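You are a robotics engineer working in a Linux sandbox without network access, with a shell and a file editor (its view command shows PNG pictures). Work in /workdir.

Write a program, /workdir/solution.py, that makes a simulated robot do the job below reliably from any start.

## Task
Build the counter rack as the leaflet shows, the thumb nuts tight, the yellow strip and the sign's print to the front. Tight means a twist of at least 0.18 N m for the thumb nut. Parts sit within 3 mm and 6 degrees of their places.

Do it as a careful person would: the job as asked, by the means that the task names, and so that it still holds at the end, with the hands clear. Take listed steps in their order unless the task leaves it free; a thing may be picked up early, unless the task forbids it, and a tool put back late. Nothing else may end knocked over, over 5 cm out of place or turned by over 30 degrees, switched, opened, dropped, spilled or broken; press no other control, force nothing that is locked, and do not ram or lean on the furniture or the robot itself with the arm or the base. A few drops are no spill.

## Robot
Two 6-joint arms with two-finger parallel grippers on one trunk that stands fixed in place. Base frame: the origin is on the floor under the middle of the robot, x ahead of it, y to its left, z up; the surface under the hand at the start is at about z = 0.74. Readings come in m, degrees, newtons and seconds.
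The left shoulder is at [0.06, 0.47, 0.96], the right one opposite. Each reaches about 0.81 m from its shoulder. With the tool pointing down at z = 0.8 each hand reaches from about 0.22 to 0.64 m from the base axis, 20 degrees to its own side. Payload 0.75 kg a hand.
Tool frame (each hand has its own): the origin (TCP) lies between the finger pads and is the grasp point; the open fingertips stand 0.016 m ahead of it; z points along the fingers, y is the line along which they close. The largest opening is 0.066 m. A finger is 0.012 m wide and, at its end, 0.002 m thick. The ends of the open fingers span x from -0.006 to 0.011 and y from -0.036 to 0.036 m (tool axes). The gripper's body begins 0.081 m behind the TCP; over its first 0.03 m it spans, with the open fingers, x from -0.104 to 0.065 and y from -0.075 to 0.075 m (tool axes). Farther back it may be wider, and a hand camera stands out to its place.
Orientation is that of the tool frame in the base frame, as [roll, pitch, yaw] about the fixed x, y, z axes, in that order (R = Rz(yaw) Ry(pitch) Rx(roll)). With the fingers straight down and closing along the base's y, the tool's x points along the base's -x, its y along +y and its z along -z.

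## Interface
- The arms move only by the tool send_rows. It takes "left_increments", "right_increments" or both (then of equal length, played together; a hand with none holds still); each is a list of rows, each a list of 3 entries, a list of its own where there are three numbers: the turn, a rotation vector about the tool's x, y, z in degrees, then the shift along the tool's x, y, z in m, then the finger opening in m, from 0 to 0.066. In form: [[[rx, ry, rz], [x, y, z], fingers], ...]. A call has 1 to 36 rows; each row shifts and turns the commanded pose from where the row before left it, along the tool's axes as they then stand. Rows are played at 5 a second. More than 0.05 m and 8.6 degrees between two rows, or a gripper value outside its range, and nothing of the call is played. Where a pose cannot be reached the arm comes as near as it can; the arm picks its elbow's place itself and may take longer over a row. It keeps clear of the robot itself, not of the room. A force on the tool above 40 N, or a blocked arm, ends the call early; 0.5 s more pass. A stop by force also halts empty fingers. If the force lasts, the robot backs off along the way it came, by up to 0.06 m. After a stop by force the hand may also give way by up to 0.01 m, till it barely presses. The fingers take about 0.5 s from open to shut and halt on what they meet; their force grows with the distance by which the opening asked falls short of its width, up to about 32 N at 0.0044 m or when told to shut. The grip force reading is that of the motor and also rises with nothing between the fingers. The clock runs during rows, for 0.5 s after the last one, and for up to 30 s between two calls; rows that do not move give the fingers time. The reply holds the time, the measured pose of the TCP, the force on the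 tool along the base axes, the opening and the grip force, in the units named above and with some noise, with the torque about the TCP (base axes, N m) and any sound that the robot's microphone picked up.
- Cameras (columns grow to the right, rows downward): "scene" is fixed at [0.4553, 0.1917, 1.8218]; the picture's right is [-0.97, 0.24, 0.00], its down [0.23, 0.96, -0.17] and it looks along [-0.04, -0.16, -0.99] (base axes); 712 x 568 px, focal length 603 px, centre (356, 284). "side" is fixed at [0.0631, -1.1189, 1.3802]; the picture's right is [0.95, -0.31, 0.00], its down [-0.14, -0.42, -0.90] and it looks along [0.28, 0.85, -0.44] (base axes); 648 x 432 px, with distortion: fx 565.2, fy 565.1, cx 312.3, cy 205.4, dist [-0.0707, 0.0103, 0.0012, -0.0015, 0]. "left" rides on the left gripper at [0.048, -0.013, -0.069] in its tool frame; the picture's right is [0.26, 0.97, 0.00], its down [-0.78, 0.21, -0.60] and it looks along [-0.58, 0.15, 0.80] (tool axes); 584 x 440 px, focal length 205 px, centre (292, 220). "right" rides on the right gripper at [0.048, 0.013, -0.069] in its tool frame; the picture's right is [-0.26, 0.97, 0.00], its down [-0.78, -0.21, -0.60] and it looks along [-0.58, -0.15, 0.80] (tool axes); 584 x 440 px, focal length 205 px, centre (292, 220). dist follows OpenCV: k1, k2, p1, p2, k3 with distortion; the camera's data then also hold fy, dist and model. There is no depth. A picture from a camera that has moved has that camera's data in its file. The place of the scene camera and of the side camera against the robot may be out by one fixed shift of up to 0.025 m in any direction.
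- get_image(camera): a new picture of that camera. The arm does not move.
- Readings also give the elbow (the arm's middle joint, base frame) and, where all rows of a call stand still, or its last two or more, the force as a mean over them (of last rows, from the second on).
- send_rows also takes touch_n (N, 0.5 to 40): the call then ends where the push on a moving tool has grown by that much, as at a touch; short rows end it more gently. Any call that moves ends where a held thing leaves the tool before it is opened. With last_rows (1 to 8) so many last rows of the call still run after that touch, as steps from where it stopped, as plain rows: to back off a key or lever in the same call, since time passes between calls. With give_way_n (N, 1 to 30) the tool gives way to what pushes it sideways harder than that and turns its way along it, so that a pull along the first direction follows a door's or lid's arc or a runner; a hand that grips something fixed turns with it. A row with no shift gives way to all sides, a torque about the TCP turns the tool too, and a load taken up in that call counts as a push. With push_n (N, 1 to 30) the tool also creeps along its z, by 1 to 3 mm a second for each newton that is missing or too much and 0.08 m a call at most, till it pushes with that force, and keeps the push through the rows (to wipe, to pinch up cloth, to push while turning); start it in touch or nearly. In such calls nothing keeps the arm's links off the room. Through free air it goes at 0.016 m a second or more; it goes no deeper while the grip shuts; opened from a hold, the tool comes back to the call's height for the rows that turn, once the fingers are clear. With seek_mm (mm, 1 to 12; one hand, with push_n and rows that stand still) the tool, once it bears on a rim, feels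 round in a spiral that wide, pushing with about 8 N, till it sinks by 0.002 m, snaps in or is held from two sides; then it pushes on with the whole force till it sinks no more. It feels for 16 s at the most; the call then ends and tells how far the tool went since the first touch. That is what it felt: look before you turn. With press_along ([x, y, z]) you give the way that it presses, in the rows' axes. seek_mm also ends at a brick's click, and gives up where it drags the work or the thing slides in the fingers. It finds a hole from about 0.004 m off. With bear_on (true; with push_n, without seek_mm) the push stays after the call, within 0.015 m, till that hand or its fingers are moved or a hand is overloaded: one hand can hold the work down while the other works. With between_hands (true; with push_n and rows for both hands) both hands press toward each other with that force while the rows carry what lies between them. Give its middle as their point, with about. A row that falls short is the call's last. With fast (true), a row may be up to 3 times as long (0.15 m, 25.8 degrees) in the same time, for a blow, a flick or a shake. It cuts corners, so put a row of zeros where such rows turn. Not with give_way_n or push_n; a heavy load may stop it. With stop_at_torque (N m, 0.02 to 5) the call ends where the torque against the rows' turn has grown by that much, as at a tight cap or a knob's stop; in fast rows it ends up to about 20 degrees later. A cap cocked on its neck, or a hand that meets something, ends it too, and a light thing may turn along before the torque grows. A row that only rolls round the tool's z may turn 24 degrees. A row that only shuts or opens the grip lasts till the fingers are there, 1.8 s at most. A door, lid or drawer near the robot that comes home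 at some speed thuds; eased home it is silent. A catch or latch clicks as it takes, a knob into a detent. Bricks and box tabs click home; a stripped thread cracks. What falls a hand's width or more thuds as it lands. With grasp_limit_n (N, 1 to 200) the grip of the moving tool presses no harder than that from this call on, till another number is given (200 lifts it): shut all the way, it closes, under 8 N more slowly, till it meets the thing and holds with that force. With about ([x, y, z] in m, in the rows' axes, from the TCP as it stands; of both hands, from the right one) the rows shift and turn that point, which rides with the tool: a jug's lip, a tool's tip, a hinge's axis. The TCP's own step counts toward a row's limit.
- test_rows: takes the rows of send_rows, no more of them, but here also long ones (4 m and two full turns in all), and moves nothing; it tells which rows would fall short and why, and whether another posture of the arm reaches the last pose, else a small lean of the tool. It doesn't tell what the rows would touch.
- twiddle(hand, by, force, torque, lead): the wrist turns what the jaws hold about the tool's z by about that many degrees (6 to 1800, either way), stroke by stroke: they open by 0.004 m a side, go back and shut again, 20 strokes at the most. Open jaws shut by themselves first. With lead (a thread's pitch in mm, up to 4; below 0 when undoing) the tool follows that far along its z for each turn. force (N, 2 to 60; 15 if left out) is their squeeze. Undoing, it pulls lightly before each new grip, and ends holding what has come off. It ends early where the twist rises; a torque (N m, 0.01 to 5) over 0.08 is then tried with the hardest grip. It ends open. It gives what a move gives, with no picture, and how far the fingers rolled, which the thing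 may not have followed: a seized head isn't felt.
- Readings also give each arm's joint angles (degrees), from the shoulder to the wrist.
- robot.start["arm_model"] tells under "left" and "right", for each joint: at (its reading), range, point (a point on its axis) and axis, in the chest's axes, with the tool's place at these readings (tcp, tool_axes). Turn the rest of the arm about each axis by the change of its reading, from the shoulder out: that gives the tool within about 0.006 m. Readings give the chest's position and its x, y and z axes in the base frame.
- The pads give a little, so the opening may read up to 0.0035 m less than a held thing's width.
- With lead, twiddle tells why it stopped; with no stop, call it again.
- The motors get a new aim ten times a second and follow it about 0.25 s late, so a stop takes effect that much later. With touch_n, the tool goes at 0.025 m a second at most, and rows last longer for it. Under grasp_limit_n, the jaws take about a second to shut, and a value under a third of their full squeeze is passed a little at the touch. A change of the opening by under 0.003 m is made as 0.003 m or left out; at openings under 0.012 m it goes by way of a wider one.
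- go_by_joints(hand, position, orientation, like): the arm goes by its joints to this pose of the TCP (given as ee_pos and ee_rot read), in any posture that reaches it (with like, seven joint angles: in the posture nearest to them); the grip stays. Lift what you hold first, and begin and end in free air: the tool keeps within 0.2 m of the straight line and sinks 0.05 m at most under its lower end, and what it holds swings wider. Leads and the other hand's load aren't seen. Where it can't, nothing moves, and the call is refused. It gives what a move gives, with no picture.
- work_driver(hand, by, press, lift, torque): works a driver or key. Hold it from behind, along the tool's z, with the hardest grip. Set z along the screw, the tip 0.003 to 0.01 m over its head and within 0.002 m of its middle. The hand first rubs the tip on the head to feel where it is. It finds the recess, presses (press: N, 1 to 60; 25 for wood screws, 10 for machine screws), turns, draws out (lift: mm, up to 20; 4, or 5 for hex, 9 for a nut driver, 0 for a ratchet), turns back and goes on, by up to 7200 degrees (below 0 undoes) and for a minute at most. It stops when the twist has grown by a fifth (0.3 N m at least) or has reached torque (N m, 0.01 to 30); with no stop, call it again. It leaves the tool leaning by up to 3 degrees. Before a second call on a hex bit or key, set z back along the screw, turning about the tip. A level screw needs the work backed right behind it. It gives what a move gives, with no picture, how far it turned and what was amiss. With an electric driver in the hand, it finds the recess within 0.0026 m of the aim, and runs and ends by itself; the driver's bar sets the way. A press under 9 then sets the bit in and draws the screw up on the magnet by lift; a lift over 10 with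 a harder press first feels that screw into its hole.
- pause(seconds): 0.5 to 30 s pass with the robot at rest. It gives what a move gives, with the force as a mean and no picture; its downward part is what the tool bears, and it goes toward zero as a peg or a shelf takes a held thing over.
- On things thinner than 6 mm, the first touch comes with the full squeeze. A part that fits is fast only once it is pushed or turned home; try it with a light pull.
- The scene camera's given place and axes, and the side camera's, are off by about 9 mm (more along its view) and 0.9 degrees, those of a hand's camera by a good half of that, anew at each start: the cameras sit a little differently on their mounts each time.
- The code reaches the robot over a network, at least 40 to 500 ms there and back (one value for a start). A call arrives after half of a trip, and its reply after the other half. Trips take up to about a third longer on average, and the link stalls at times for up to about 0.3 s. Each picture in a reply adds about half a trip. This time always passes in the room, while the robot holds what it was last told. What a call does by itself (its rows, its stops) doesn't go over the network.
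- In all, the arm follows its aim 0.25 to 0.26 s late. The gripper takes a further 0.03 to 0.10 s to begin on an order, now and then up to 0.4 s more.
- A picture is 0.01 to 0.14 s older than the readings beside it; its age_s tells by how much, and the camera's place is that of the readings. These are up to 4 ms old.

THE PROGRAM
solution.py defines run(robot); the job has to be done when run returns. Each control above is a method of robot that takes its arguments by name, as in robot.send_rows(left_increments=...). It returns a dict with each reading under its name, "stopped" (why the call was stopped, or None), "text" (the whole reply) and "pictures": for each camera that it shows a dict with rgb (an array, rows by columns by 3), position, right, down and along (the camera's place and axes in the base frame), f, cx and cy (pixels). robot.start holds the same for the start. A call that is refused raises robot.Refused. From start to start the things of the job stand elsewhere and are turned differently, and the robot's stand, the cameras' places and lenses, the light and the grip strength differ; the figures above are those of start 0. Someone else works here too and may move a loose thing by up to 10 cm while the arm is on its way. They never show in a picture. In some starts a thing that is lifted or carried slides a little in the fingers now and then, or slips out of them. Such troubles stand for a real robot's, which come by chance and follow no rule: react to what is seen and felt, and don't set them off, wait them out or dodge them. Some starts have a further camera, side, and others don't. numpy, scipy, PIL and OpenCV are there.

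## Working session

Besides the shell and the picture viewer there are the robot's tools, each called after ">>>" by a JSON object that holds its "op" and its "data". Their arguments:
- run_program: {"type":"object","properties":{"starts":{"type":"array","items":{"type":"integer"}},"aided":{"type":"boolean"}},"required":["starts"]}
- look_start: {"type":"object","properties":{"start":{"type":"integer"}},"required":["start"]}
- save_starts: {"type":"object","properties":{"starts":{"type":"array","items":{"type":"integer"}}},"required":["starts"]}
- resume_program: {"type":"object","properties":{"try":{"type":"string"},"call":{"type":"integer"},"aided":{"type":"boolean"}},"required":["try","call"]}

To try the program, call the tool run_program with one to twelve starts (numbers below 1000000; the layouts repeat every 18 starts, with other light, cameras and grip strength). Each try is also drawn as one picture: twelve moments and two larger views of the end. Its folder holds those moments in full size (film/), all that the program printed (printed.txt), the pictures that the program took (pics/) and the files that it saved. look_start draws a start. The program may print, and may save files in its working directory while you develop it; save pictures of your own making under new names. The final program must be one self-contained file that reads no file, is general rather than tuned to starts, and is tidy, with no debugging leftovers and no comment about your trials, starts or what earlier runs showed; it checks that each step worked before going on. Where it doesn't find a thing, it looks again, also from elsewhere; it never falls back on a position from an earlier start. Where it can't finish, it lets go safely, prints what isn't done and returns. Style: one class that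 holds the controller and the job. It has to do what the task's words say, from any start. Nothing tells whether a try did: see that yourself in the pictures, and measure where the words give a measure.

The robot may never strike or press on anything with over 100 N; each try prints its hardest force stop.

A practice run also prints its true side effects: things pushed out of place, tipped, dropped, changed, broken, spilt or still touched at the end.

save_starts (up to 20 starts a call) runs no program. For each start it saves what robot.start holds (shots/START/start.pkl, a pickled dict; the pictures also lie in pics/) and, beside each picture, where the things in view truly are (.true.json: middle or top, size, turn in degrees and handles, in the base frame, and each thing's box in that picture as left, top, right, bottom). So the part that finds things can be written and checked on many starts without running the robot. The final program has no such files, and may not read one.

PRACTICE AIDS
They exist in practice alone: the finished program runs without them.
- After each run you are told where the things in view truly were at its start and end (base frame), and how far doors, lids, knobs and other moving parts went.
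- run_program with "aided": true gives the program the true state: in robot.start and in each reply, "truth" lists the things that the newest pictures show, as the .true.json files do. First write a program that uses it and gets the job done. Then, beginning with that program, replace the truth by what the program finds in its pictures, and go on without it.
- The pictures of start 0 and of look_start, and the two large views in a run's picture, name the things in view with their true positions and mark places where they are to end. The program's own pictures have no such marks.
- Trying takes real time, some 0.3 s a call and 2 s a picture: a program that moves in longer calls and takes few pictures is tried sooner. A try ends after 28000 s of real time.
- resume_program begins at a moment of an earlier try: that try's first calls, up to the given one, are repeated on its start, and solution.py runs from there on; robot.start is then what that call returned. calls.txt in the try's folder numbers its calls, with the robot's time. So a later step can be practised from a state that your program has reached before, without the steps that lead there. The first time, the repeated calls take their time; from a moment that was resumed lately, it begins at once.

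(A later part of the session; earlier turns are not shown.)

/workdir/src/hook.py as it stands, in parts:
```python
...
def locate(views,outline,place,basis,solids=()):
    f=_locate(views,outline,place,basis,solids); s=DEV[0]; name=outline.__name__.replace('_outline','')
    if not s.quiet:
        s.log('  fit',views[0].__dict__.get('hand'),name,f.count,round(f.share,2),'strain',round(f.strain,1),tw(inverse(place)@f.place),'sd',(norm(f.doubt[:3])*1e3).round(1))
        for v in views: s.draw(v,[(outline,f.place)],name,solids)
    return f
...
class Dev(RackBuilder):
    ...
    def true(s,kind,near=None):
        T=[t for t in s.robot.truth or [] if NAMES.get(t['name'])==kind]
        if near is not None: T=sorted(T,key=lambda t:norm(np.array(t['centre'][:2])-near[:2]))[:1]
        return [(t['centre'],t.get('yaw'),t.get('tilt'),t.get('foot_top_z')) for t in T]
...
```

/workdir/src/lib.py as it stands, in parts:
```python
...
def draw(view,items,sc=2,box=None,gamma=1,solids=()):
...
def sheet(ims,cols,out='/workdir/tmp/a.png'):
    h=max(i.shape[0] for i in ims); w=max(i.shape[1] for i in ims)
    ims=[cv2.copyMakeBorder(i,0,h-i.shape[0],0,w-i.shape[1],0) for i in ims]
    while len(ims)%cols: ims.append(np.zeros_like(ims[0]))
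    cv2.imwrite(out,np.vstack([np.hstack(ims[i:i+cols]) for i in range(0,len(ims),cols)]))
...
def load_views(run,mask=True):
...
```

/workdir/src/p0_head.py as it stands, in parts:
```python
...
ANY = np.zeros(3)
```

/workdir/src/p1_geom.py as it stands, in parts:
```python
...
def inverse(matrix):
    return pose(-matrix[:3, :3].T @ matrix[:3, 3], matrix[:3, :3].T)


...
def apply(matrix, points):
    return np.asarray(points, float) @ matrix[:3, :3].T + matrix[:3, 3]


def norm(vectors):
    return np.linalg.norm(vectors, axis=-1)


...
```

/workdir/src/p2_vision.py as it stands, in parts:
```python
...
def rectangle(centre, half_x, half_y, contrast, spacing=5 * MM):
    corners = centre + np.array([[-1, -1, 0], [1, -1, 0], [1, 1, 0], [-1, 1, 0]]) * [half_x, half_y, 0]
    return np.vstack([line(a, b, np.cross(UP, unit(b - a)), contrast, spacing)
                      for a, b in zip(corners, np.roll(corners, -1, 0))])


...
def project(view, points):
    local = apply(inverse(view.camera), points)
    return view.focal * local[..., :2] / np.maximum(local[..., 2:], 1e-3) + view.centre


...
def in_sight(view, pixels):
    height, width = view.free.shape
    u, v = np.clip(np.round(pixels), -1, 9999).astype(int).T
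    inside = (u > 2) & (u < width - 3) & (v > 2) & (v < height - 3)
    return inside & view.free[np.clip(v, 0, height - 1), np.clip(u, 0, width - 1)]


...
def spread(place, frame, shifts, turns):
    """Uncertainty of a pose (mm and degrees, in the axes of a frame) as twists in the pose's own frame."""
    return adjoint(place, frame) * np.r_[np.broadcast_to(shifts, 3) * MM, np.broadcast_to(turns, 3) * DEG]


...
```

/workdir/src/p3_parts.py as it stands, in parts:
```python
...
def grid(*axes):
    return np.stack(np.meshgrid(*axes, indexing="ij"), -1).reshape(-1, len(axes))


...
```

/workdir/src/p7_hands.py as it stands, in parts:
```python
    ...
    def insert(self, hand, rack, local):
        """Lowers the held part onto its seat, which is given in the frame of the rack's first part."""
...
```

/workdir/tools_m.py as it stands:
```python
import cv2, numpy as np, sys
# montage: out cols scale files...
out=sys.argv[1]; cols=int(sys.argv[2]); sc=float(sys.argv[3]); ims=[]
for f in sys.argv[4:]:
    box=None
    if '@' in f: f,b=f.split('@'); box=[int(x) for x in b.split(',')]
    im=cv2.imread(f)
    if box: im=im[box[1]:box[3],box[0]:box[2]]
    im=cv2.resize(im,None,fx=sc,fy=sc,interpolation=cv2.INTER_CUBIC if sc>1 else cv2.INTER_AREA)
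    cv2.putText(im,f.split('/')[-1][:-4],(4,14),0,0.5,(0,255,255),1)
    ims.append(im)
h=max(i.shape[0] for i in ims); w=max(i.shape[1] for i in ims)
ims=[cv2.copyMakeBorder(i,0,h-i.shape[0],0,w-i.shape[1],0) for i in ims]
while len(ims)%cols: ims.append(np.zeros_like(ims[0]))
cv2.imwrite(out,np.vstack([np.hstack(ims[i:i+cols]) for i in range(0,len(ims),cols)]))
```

```bash
cd /workdir/runs/024_start2; ls pics | grep scene | grep png | tr '\n' ' '; sed -n 36,50p log.txt | cut -c1-330; cat /workdir/src/lib.py; cat /workdir/tmp/t4.py
```

```text
000_scene.png 006_scene.png 033_scene.png 034_scene.png 111_scene.png 143_scene.png 158_scene.png 173_scene.png 188_scene.png [105] FAULT stopped in row 9 (right hand): the held thing left the tool; the commanded pose is now the measured one ['place_base', 'slide_base', 'slide_base', 'follow', 'play', 'send']
[126] SURVEY edge 0.324 leaflet [0.744 0.04 ] [('base', [21, -22, -1, -18]), ('pan', [-8, -3, 0, 1]), ('post board', [0.537, -0.261, 0.752]), ('sign board', [0.636, 0.357, 0.757]), ('nut', [-7, -2, 0]), ('nut', [-6, -5, 0]), ('nut', [-5, -4, -1]), ('nut', [-5, -3, -2])]
[139] SURVEY edge 0.324 leaflet [0.744 0.04 ] [('base', [21, -22, -1, -18]), ('pan', [-7, -3, 0, 1]), ('post board', [0.537, -0.261, 0.752]), ('sign board', [0.636, 0.357, 0.757]), ('nut', [-7, -2, 0]), ('nut', [-6, -5, 0]), ('nut', [-5, -4, -1]), ('nut', [-5, -3, -2])]
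[152] SURVEY edge 0.324 leaflet [0.744 0.04 ] [('base', [21, -22, -1, -18]), ('pan', [-7, -3, 0, 1]), ('post board', [0.537, -0.261, 0.752]), ('sign board', [0.636, 0.357, 0.757]), ('nut', [-7, -2, 0]), ('nut', [-6, -5, 0]), ('nut', [-5, -4, -1]), ('nut', [-5, -3, -2])]
[165] SURVEY edge 0.324 leaflet [0.744 0.04 ] [('base', [21, -22, -1, -18]), ('pan', [-7, -3, 0, 1]), ('post board', [0.537, -0.261, 0.752]), ('sign board', [0.636, 0.357, 0.757]), ('nut', [-7, -2, 0]), ('nut', [-6, -5, 0]), ('nut', [-5, -4, -1]), ('nut', [-5, -3, -2])]
[165] CHECKPOINT thebase
[165] ===== clearing the hands t 449.2 cpu 96
[165] CHECKPOINT clearingthehands
import glob,pickle,json,time,sys
for _f in sorted(glob.glob('/workdir/src/p[0-4]*_*.py')): exec(open(_f).read())
np.set_printoptions(precision=4, suppress=True, linewidth=170)
def read_pose(r,h): return pose(r[h+'_ee_pos'],Rotation.from_euler('xyz',r[h+'_ee_rot'],degrees=True).as_matrix())
def tw(M): t=to_twist(M); return np.r_[t[:3]*1e3,t[3:]/DEG].round(2)
def draw(view,items,sc=2,box=None,gamma=1,solids=()):
    im=(255*(view.rgb[...,::-1]/255.)**gamma).astype(np.uint8)
    im=cv2.resize(im,None,fx=sc,fy=sc,interpolation=cv2.INTER_CUBIC)
    for k,(outline,place) in enumerate(items):
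        s,px,n=edges_in(view,outline,place,solids); ok=in_sight(view,px)
        col=[(0,255,0),(255,0,255),(0,255,255),(255,255,0)][k%4]
        for u in px[ok]: cv2.circle(im,tuple((((u+.5)*sc-.5)*16).round().astype(int)),14,col,-1,cv2.LINE_AA,4)
    if box is not None: im=im[max(0,int(box[1]*sc)):int(box[3]*sc),max(0,int(box[0]*sc)):int(box[2]*sc)]
    return im
def sheet(ims,cols,out='/workdir/tmp/a.png'):
    h=max(i.shape[0] for i in ims); w=max(i.shape[1] for i in ims)
    ims=[cv2.copyMakeBorder(i,0,h-i.shape[0],0,w-i.shape[1],0) for i in ims]
    while len(ims)%cols: ims.append(np.zeros_like(ims[0]))
    cv2.imwrite(out,np.vstack([np.hstack(ims[i:i+cols]) for i in range(0,len(ims),cols)]))
def shape_fit(obs,make,par,free,widths=(4,3,3,2,2,1.5,1.5,1.5),prior=0.004):
    """obs: list of dict(view,key,extra); poses: shared by key -> (place,basis). make(par,extra)->outline"""
    obs,poses=obs; par=dict(par); keys=list(poses); st={k:np.zeros(poses[k][1].shape[1]) for k in keys}
    off={};n=len(free)
    for k in keys: off[k]=n; n+=len(st[k])
    p0=dict(par)
    for w in widths:
        H=np.eye(n); g=np.zeros(n); H[:len(free),:len(free)]/=prior**2; g[:len(free)]=[(p0[f]-par[f])/prior**2 for f in free]
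        for k in keys: g[off[k]:off[k]+len(st[k])]=-st[k]
        stats=[]
        for o in obs:
            v=o['view']; place,B=poses[o['key']]; cur=place@from_twist(B@st[o['key']]); eye=apply(inverse(cur),v.camera[:3,3])
            S,vis=make(par,o.get('extra'),eye)
            s,px,nn=edges_in(v,lambda e:S,cur); ok=in_sight(v,px)&vis
            if not ok.any(): stats.append((0,0)); continue
            d,stg=find_edges(v,px[ok],nn[ok],s[ok,9:],w); J=[]
            f=lambda M,S_:((project(v,apply(M,S_[ok,:3]))-px[ok])*nn[ok]).sum(1)
            for fr in free:
                p2=dict(par); p2[fr]+=1e-6; J.append(f(cur,make(p2,o.get('extra'),eye)[0])/1e-6)
            for c in B.T: J.append(f(cur@from_twist(c*1e-4),S)/1e-4)
            J=np.array(J).T; ns=max(.35,w/4); W=np.clip(stg/.06,0,1)**2/(ns*(1+(d/ns)**2))**2
            ix=np.r_[np.arange(len(free)),off[o['key']]+np.arange(B.shape[1])].astype(int)
            H[np.ix_(ix,ix)]+=J.T@(J*W[:,None]); g[ix]+=J.T@(W*d); stats.append((int(ok.sum()),int(((abs(d)<.8)&(stg>.025)).sum())))
        x=np.linalg.solve(H,g)
        for i,fr in enumerate(free): par[fr]+=x[i]
        for k in keys: st[k]+=x[off[k]:off[k]+len(st[k])]
    sd=np.sqrt(np.diag(np.linalg.inv(H)))
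    print(' '.join('%s=%.2f(%.2f)'%(f,par[f]*1e3,sd[i]*1e3) for i,f in enumerate(free)))
    return par,{k:poses[k][0]@from_twist(poses[k][1]@st[k]) for k in keys},stats
def trace(run,hand,a,b):
    C=pickle.load(open(f'/workdir/runs/{run}/calls.pkl','rb')); cmd=None; out=[]
    for n,name,kw,r in C:
        if name=='go_by_joints' and kw['hand']==hand: cmd=pose(kw['position'],Rotation.from_euler('xyz',kw['orientation'],degrees=True).as_matrix())
        if name=='send_rows' and hand+'_increments' in kw and cmd is not None:
            for w,t,g in kw[hand+'_increments']: cmd=cmd@from_twist(np.r_[t,np.array(w)*DEG])
        if name!='get_image' and a<=n<=b: out.append((n,backward(hand,cmd)/DEG,backward(hand,read_pose(r,hand))/DEG,r))
    return out
def load_views(run,mask=True):
    V=pickle.load(open(f'/workdir/runs/{run}/views.pkl','rb'))
    files=sorted(f for f in glob.glob(f'/workdir/runs/{run}/pics/*.png') if ('_left' in f or '_right' in f) and '/000_' not in f)
    files=files[len(files)-len(V):] if len(files)>=len(V) else files
    out=[]
    for d,f in zip(V,files):
        assert d['hand'] in f,(d['hand'],f)
        rgb=cv2.imread(f)[...,::-1]
        v=make_view(dict(rgb=rgb,f=d['focal'],cx=d['centre'][0]+.5,cy=d['centre'][1]+.5),d['camera'])
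        v.__dict__.update({k:d[k] for k in d if k not in('camera','focal','centre')}); v.file=f
        if mask: mask_fingers(v,v.tool,v.opening)
        out.append(v)
    return out
NAMES={'rack base':'base','top pan':'pan','rack post':'post','thumb nut':'nut','wire guard':'guard','price sign':'sign'}
def layout(n):
    T={}
    for f in glob.glob(f'/workdir/shots/{n}/pics/*.true.json'):
        for t in json.load(open(f))['things']: T[(t['name'],tuple(t['centre']))]=t
    P=[]
    for t in T.values():
        k=NAMES.get(t['name'])
        if k: P.append(make_part(k,shift(t['centre'][0],t['centre'][1],t['centre'][2]-t['size'][2]/2 if k in('post','nut','guard','sign') else TABLE)@turn(2,t.get('yaw',0)*DEG)))
    of=lambda k:[p for p in P if p.kind==k]
    Q=sorted(of('post'),key=lambda p:-p.place[1,3]); c=np.mean([p.place[:3,3] for p in Q],0)
    P.append(make_part('post board',shift(c[0],c[1],TABLE)@turn(2,heading(Q[-1].place[:3,3]-Q[0].place[:3,3]))@shift(y=-.045)))
    P.append(make_part('sign board',of('guard')[0].place@shift(0,.025,-.01)))
    x0=round((c[0]-.045-.038)/.05)*.05+.038; edge=x0-.208
    P.append(make_part('leaflet',shift(edge+.42,c[1]+.285,TABLE)@turn(2,-np.pi/2)))
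    return P,edge
import sys,os,glob,json,pickle,time; import numpy as np,cv2
src=''.join(open(f).read() for f in sorted(glob.glob('/workdir/src/p[0-6]*_*.py')) if 'hands' not in f); exec(src)
np.set_printoptions(precision=3, suppress=True, linewidth=170)
fs=[sorted(glob.glob(d+'/pics/*scene.png'))[1] for d in sorted(glob.glob('/workdir/runs/00[679]_*'))]
st=pickle.load(open('/workdir/shots/0/start.pkl','rb'))
st.update(left_ee_pos=[.28,.68,1.05],right_ee_pos=[.28,-.68,1.05])
class T(RackBuilder):
    def picture(s,c): j=json.load(open(s.f[:-4]+'.json')); j['rgb']=cv2.imread(s.f)[...,::-1]; return j
    def overviews(s): s.v=s.overhead(); yield s.v
    def find(s,parts,*a):
        f=super().find(parts,*a); s.L.setdefault(parts[0].kind,[]).append('%d/%.2f'%(f.count,f.share)); return f
for f in fs:
    b=T(SimpleNamespace(start=st)); b.f=f; b.L={}; t=time.time(); e,m=b.survey()
    print(f.split('/')[3],round(time.time()-t,1),round(e,3),[p.kind for p in m],len(b.of_kind('nut')))
    for p in b.parts:
        if p.kind in FLAT: print('    ',p.kind,p.place[:2,3],round(heading(p.place[:3,0])/DEG),b.L[p.kind])
```

```bash
cd /workdir/runs/024_start2; python3 - <<'E'
import json,glob
for f in glob.glob('/workdir/shots/2/pics/*scene*.true.json'):
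    for t in json.load(open(f))['things']:
        if 'base' in t['name'] or 'pan' in t['name']: print(t)
E
ls pics | sed -n '100,150p' | grep png | tr '\n' ' '; ls v089* v09* v10*; python3 /workdir/tools_m.py /workdir/tmp/m.png 2 1 pics/111_scene.png pics/143_scene.png
```

```text
{'name': 'rack base', 'centre': [0.468, 0.025, 0.759], 'size': [0.25, 0.16, 0.038], 'yaw': 90.0, 'tilt': 0, 'foot_top_z': [0.74, 0.778], 'box': [224, 247, 391, 402]}
{'name': 'top pan', 'centre': [0.458, 0.314, 0.751], 'size': [0.25, 0.16, 0.022], 'yaw': -104.0, 'tilt': 0, 'foot_top_z': [0.74, 0.762], 'box': [134, 157, 261, 305]}
183_left.png 188_scene.png 190_right.png 192_right.png 196_left.png 198_left.png v090_base.jpg
v092_base.jpg
v099_base.jpgls: cannot access 'v089*': No such file or directory
ls: cannot access 'v10*': No such file or directory
```

View /workdir/tmp/m.png

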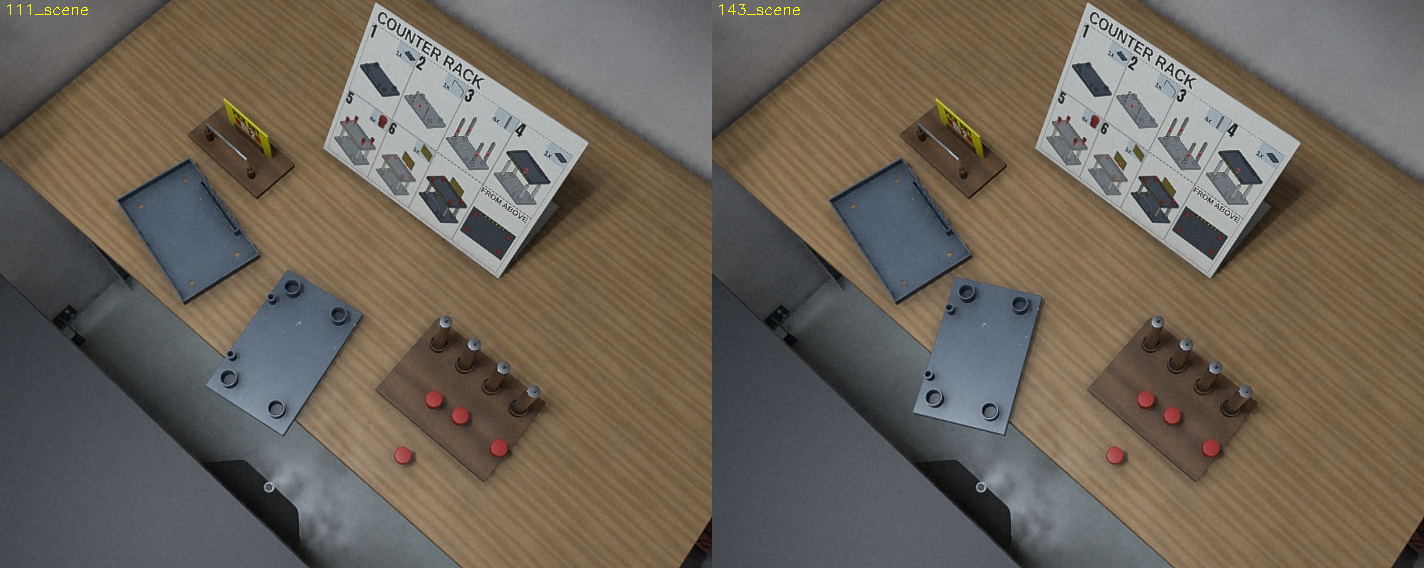

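```bash
cd /workdir; python3 - <<'E'
import json,glob,cv2,numpy as np
ims=[]
for f in sorted(glob.glob('/workdir/shots/*/pics/*side*.true.json'))[:6]:
    for t in json.load(open(f))['things']:
        if 'base' in t['name']:
            im=cv2.imread(f.replace('.true.json','.png')); b=t['box']; c=((b[0]+b[2])//2,(b[1]+b[3])//2)
            ims.append(cv2.resize((255*(im[c[1]-35:c[1]+35,c[0]-55:c[0]+55]/255.)**.6).astype(np.uint8),None,fx=5,fy=5,interpolation=cv2.INTER_CUBIC))
cv2.imwrite('tmp/m.png',np.vstack([np.hstack(ims[:3]),np.hstack(ims[3:6])]))
E
```

```text
(no output)
```

View /workdir/tmp/m.png

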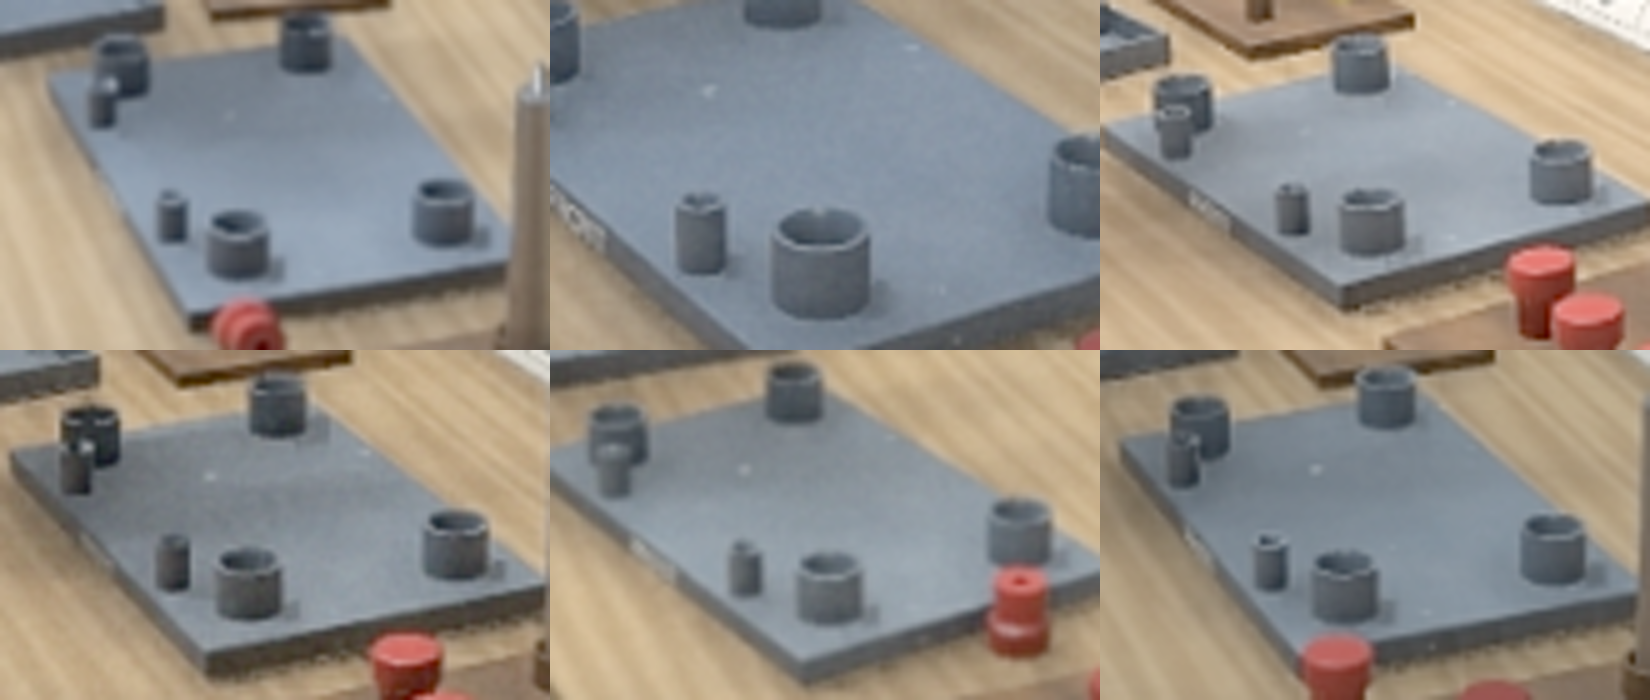

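```bash
cd /workdir/tmp; cat > t9.py <<'E'
import sys; sys.path.insert(0,'/workdir/src')
from lib import *
V=load_views('024_start14'); ims=[]
for v in V:
    if 88<v.n<236:
        B=v.parts[0][1]; e=apply(inverse(B),v.camera[:3,3])
        if e[2]<0.16 and norm(e[:2])>0.2:
            f=locate([v],base_outline,B,spread(B,v.camera,5,1))
            if f.share<.5: continue
            print(v.n,v.hand,e,f.share)
            c=min(grid((-.125,.125),(-.08,.08),[0.007]),key=lambda p:norm(p-e)); u=project(v,apply(f.place,c))
            if in_sight(v,u[None])[0] and len(ims)<4 and v.n%2:
                ims.append(draw(v,[(lambda e:rectangle((0,0,0),.125,.08,ANY,.01),f.place)],6,(u[0]-60,u[1]-40,u[0]+60,u[1]+40),.6))
sheet(ims,2)
E
python3 t9.py
```

```text
159 left [-0.2451 -0.0579  0.1558] 0.6942857142857143
162 left [-0.243  -0.0641  0.1539] 0.625
169 left [-0.2437 -0.0644  0.152 ] 0.6430594900849859
173 left [-0.2448 -0.0646  0.1502] 0.6628895184135978
177 left [-0.2444 -0.0652  0.1508] 0.6628895184135978
181 left [-0.2446 -0.0656  0.1507] 0.6345609065155807Traceback (most recent call last):
  File "/workdir/tmp/t9.py", line 14, in <module>
    sheet(ims,2)
    ~~~~~^^^^^^^
  File "/workdir/src/lib.py", line 16, in sheet
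    h=max(i.shape[0] for i in ims); w=max(i.shape[1] for i in ims)
ValueError: max() iterable argument is empty
```

View /workdir/tmp/a.png

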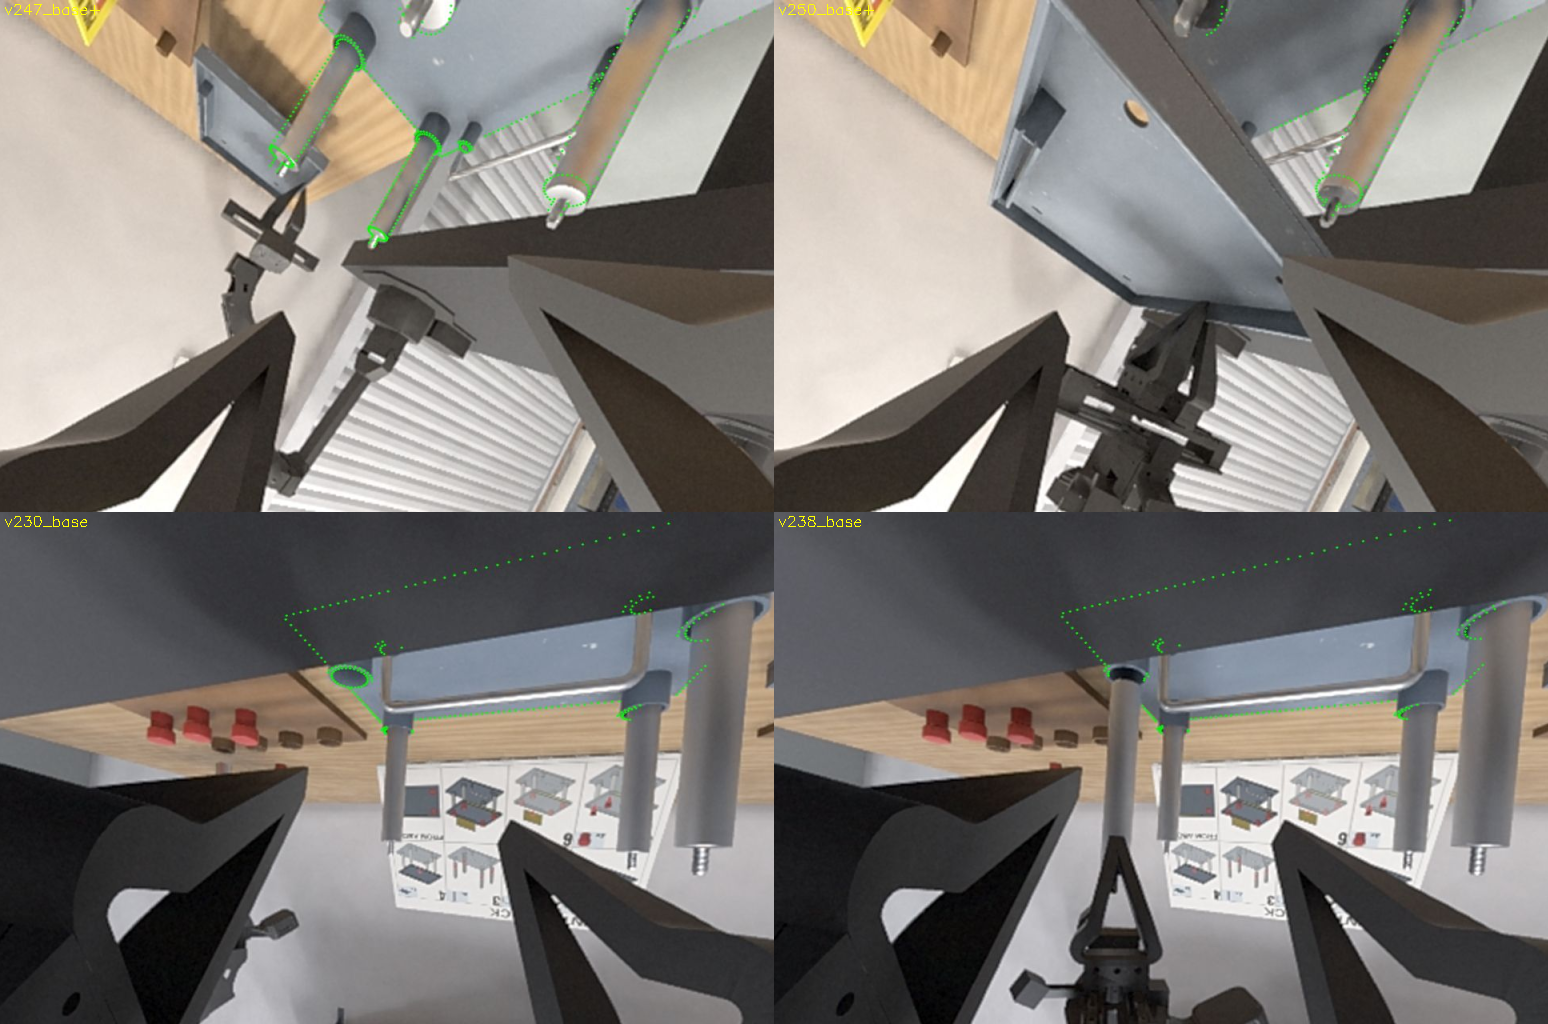

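```bash
cd /workdir/tmp; cat > t9.py <<'E'
import sys; sys.path.insert(0,'/workdir/src')
from lib import *
ims=[]
for run in ('024_start14','024_start4','024_start2'):
  V=load_views(run); last=-99
  for v in V:
    if v.n>25:
        B=v.parts[0][1]; e=apply(inverse(B),v.camera[:3,3])
        for c in grid((-.125,.125),(-.08,.08),[0.007]):
            u=project(v,apply(B,c)); d=e-c
            if (d[:2]*np.sign(c[:2])).max()>0.6*d[2] and norm(d)<.25 and in_sight(v,u[None])[0] and 45<u[1] and 62<u[0]<520 and v.n>last+12 and len(ims)<6:
                f=locate([v],base_outline,B,spread(B,v.camera,5,1))
                if f.share<.5: continue
                last=v.n; print(run,v.n,d,f.share)
                ims.append(draw(v,[(lambda e:rectangle((0,0,0),.125,.08,ANY,.012),f.place)],5,(u[0]-55,u[1]-40,u[0]+55,u[1]+40),.6))
sheet(ims,3)
E
python3 t9.py
```

```text
024_start14 35 [ 0.1559 -0.0005  0.1649] 0.978494623655914
024_start14 159 [-0.1201 -0.1379  0.1488] 0.6942857142857143
024_start14 173 [-0.1198 -0.1446  0.1432] 0.6628895184135978
024_start4 39 [0.1318 0.037  0.1944] 0.9818181818181818
024_start4 175 [-0.1171 -0.1324  0.1527] 0.8156424581005587
024_start4 191 [-0.1211 -0.1372  0.1539] 0.711484593837535
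```

View /workdir/tmp/a.png

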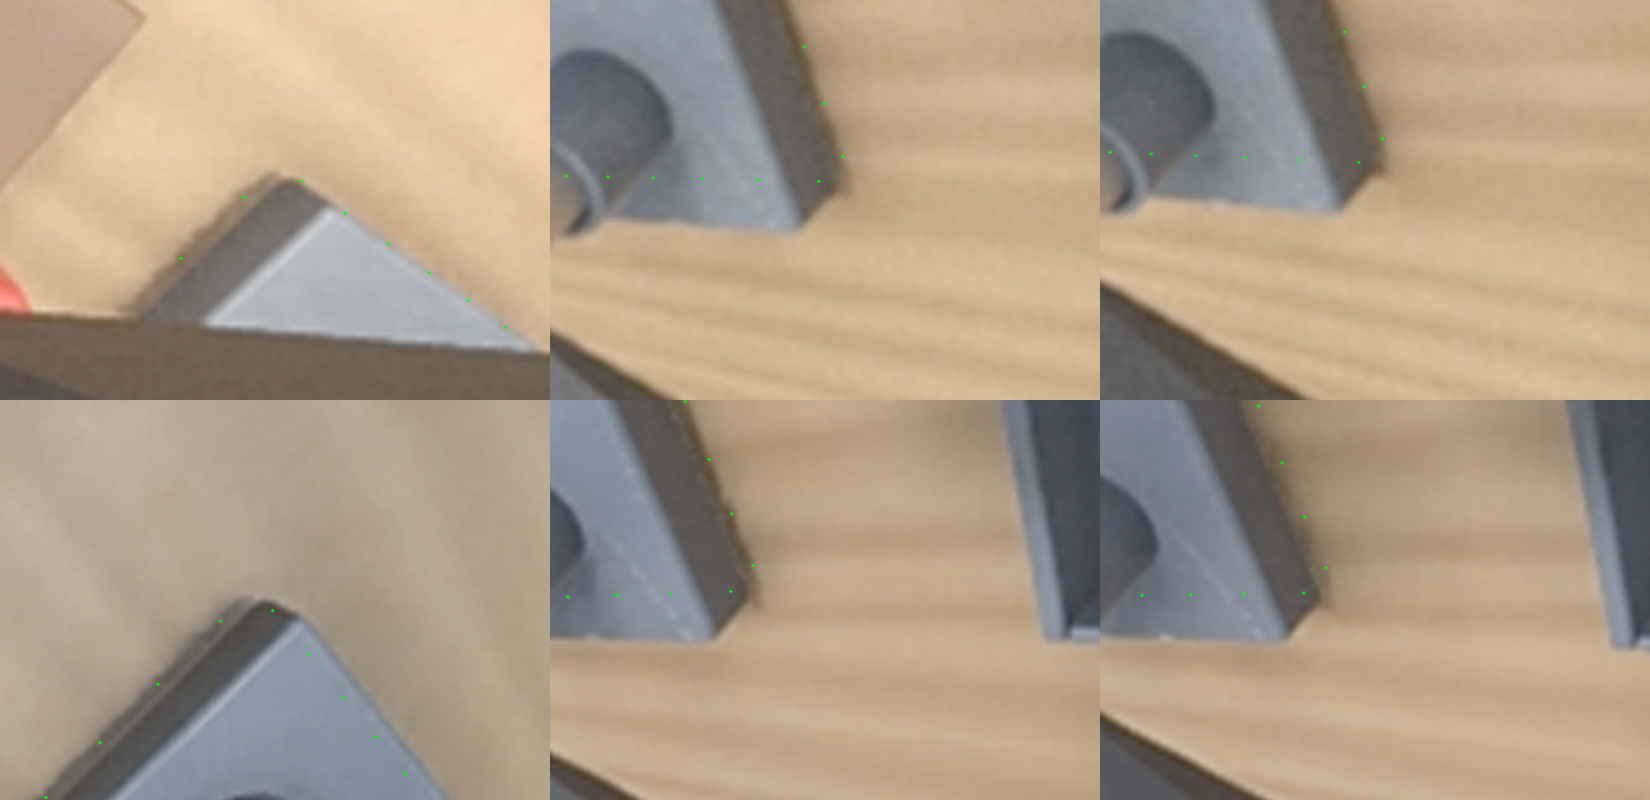

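```bash
cd /workdir/tmp; python3 - <<'E'
import pickle
last=None
for run in ('024_start2','024_start4','024_start14'):
  for n,name,kw,r in pickle.load(open('/workdir/runs/%s/calls.pkl'%run,'rb')):
    for t in r.get('truth') or []:
        if 'base' in t['name'] and n<130:
            k=(t['centre'],t['yaw'],t['tilt'],t['foot_top_z'])
            if k!=last: print(run,n,k); last=k
E
```

```text
024_start2 1 ([0.468, 0.025, 0.759], 90.0, 0, [0.74, 0.778])
024_start2 78 ([0.408, 0.02, 0.758], -174.0, 0, [0.738, 0.778])
024_start2 79 ([0.406, 0.018, 0.758], -172.0, 0, [0.738, 0.778])
024_start2 80 ([0.406, 0.018, 0.758], -172.0, 1, [0.738, 0.778])
024_start2 81 ([0.406, 0.018, 0.758], -171.0, 1, [0.738, 0.778])
024_start2 82 ([0.406, 0.018, 0.758], -171.0, 1, [0.738, 0.779])
024_start2 83 ([0.406, 0.018, 0.758], -171.0, 1, [0.737, 0.779])
024_start2 104 ([0.405, 0.019, 0.758], -171.0, 1, [0.737, 0.779])
024_start2 105 ([0.38, 0.037, 0.758], -153.0, 1, [0.736, 0.78])
024_start4 1 ([0.355, 0.11, 0.759], -88.0, 0, [0.74, 0.778])
024_start4 72 ([0.355, 0.111, 0.759], -88.0, 0, [0.74, 0.778])
024_start4 73 ([0.331, 0.082, 0.759], -90.0, 0, [0.74, 0.778])
024_start4 74 ([0.331, 0.081, 0.759], -90.0, 0, [0.74, 0.778])
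024_start4 75 ([0.33, 0.08, 0.759], -90.0, 0, [0.74, 0.778])
024_start14 1 ([0.488, 0.13, 0.759], -90.0, 0, [0.74, 0.778])
024_start14 75 ([0.487, 0.13, 0.759], -90.0, 0, [0.74, 0.778])
024_start14 76 ([0.356, 0.099, 0.759], -88.0, 0, [0.74, 0.778])
024_start14 77 ([0.355, 0.098, 0.759], -88.0, 0, [0.74, 0.778])
024_start14 78 ([0.354, 0.098, 0.759], -89.0, 0, [0.74, 0.779])
024_start14 79 ([0.353, 0.098, 0.759], -89.0, 0, [0.74, 0.779])
024_start14 80 ([0.352, 0.098, 0.759], -89.0, 0, [0.74, 0.778])
```

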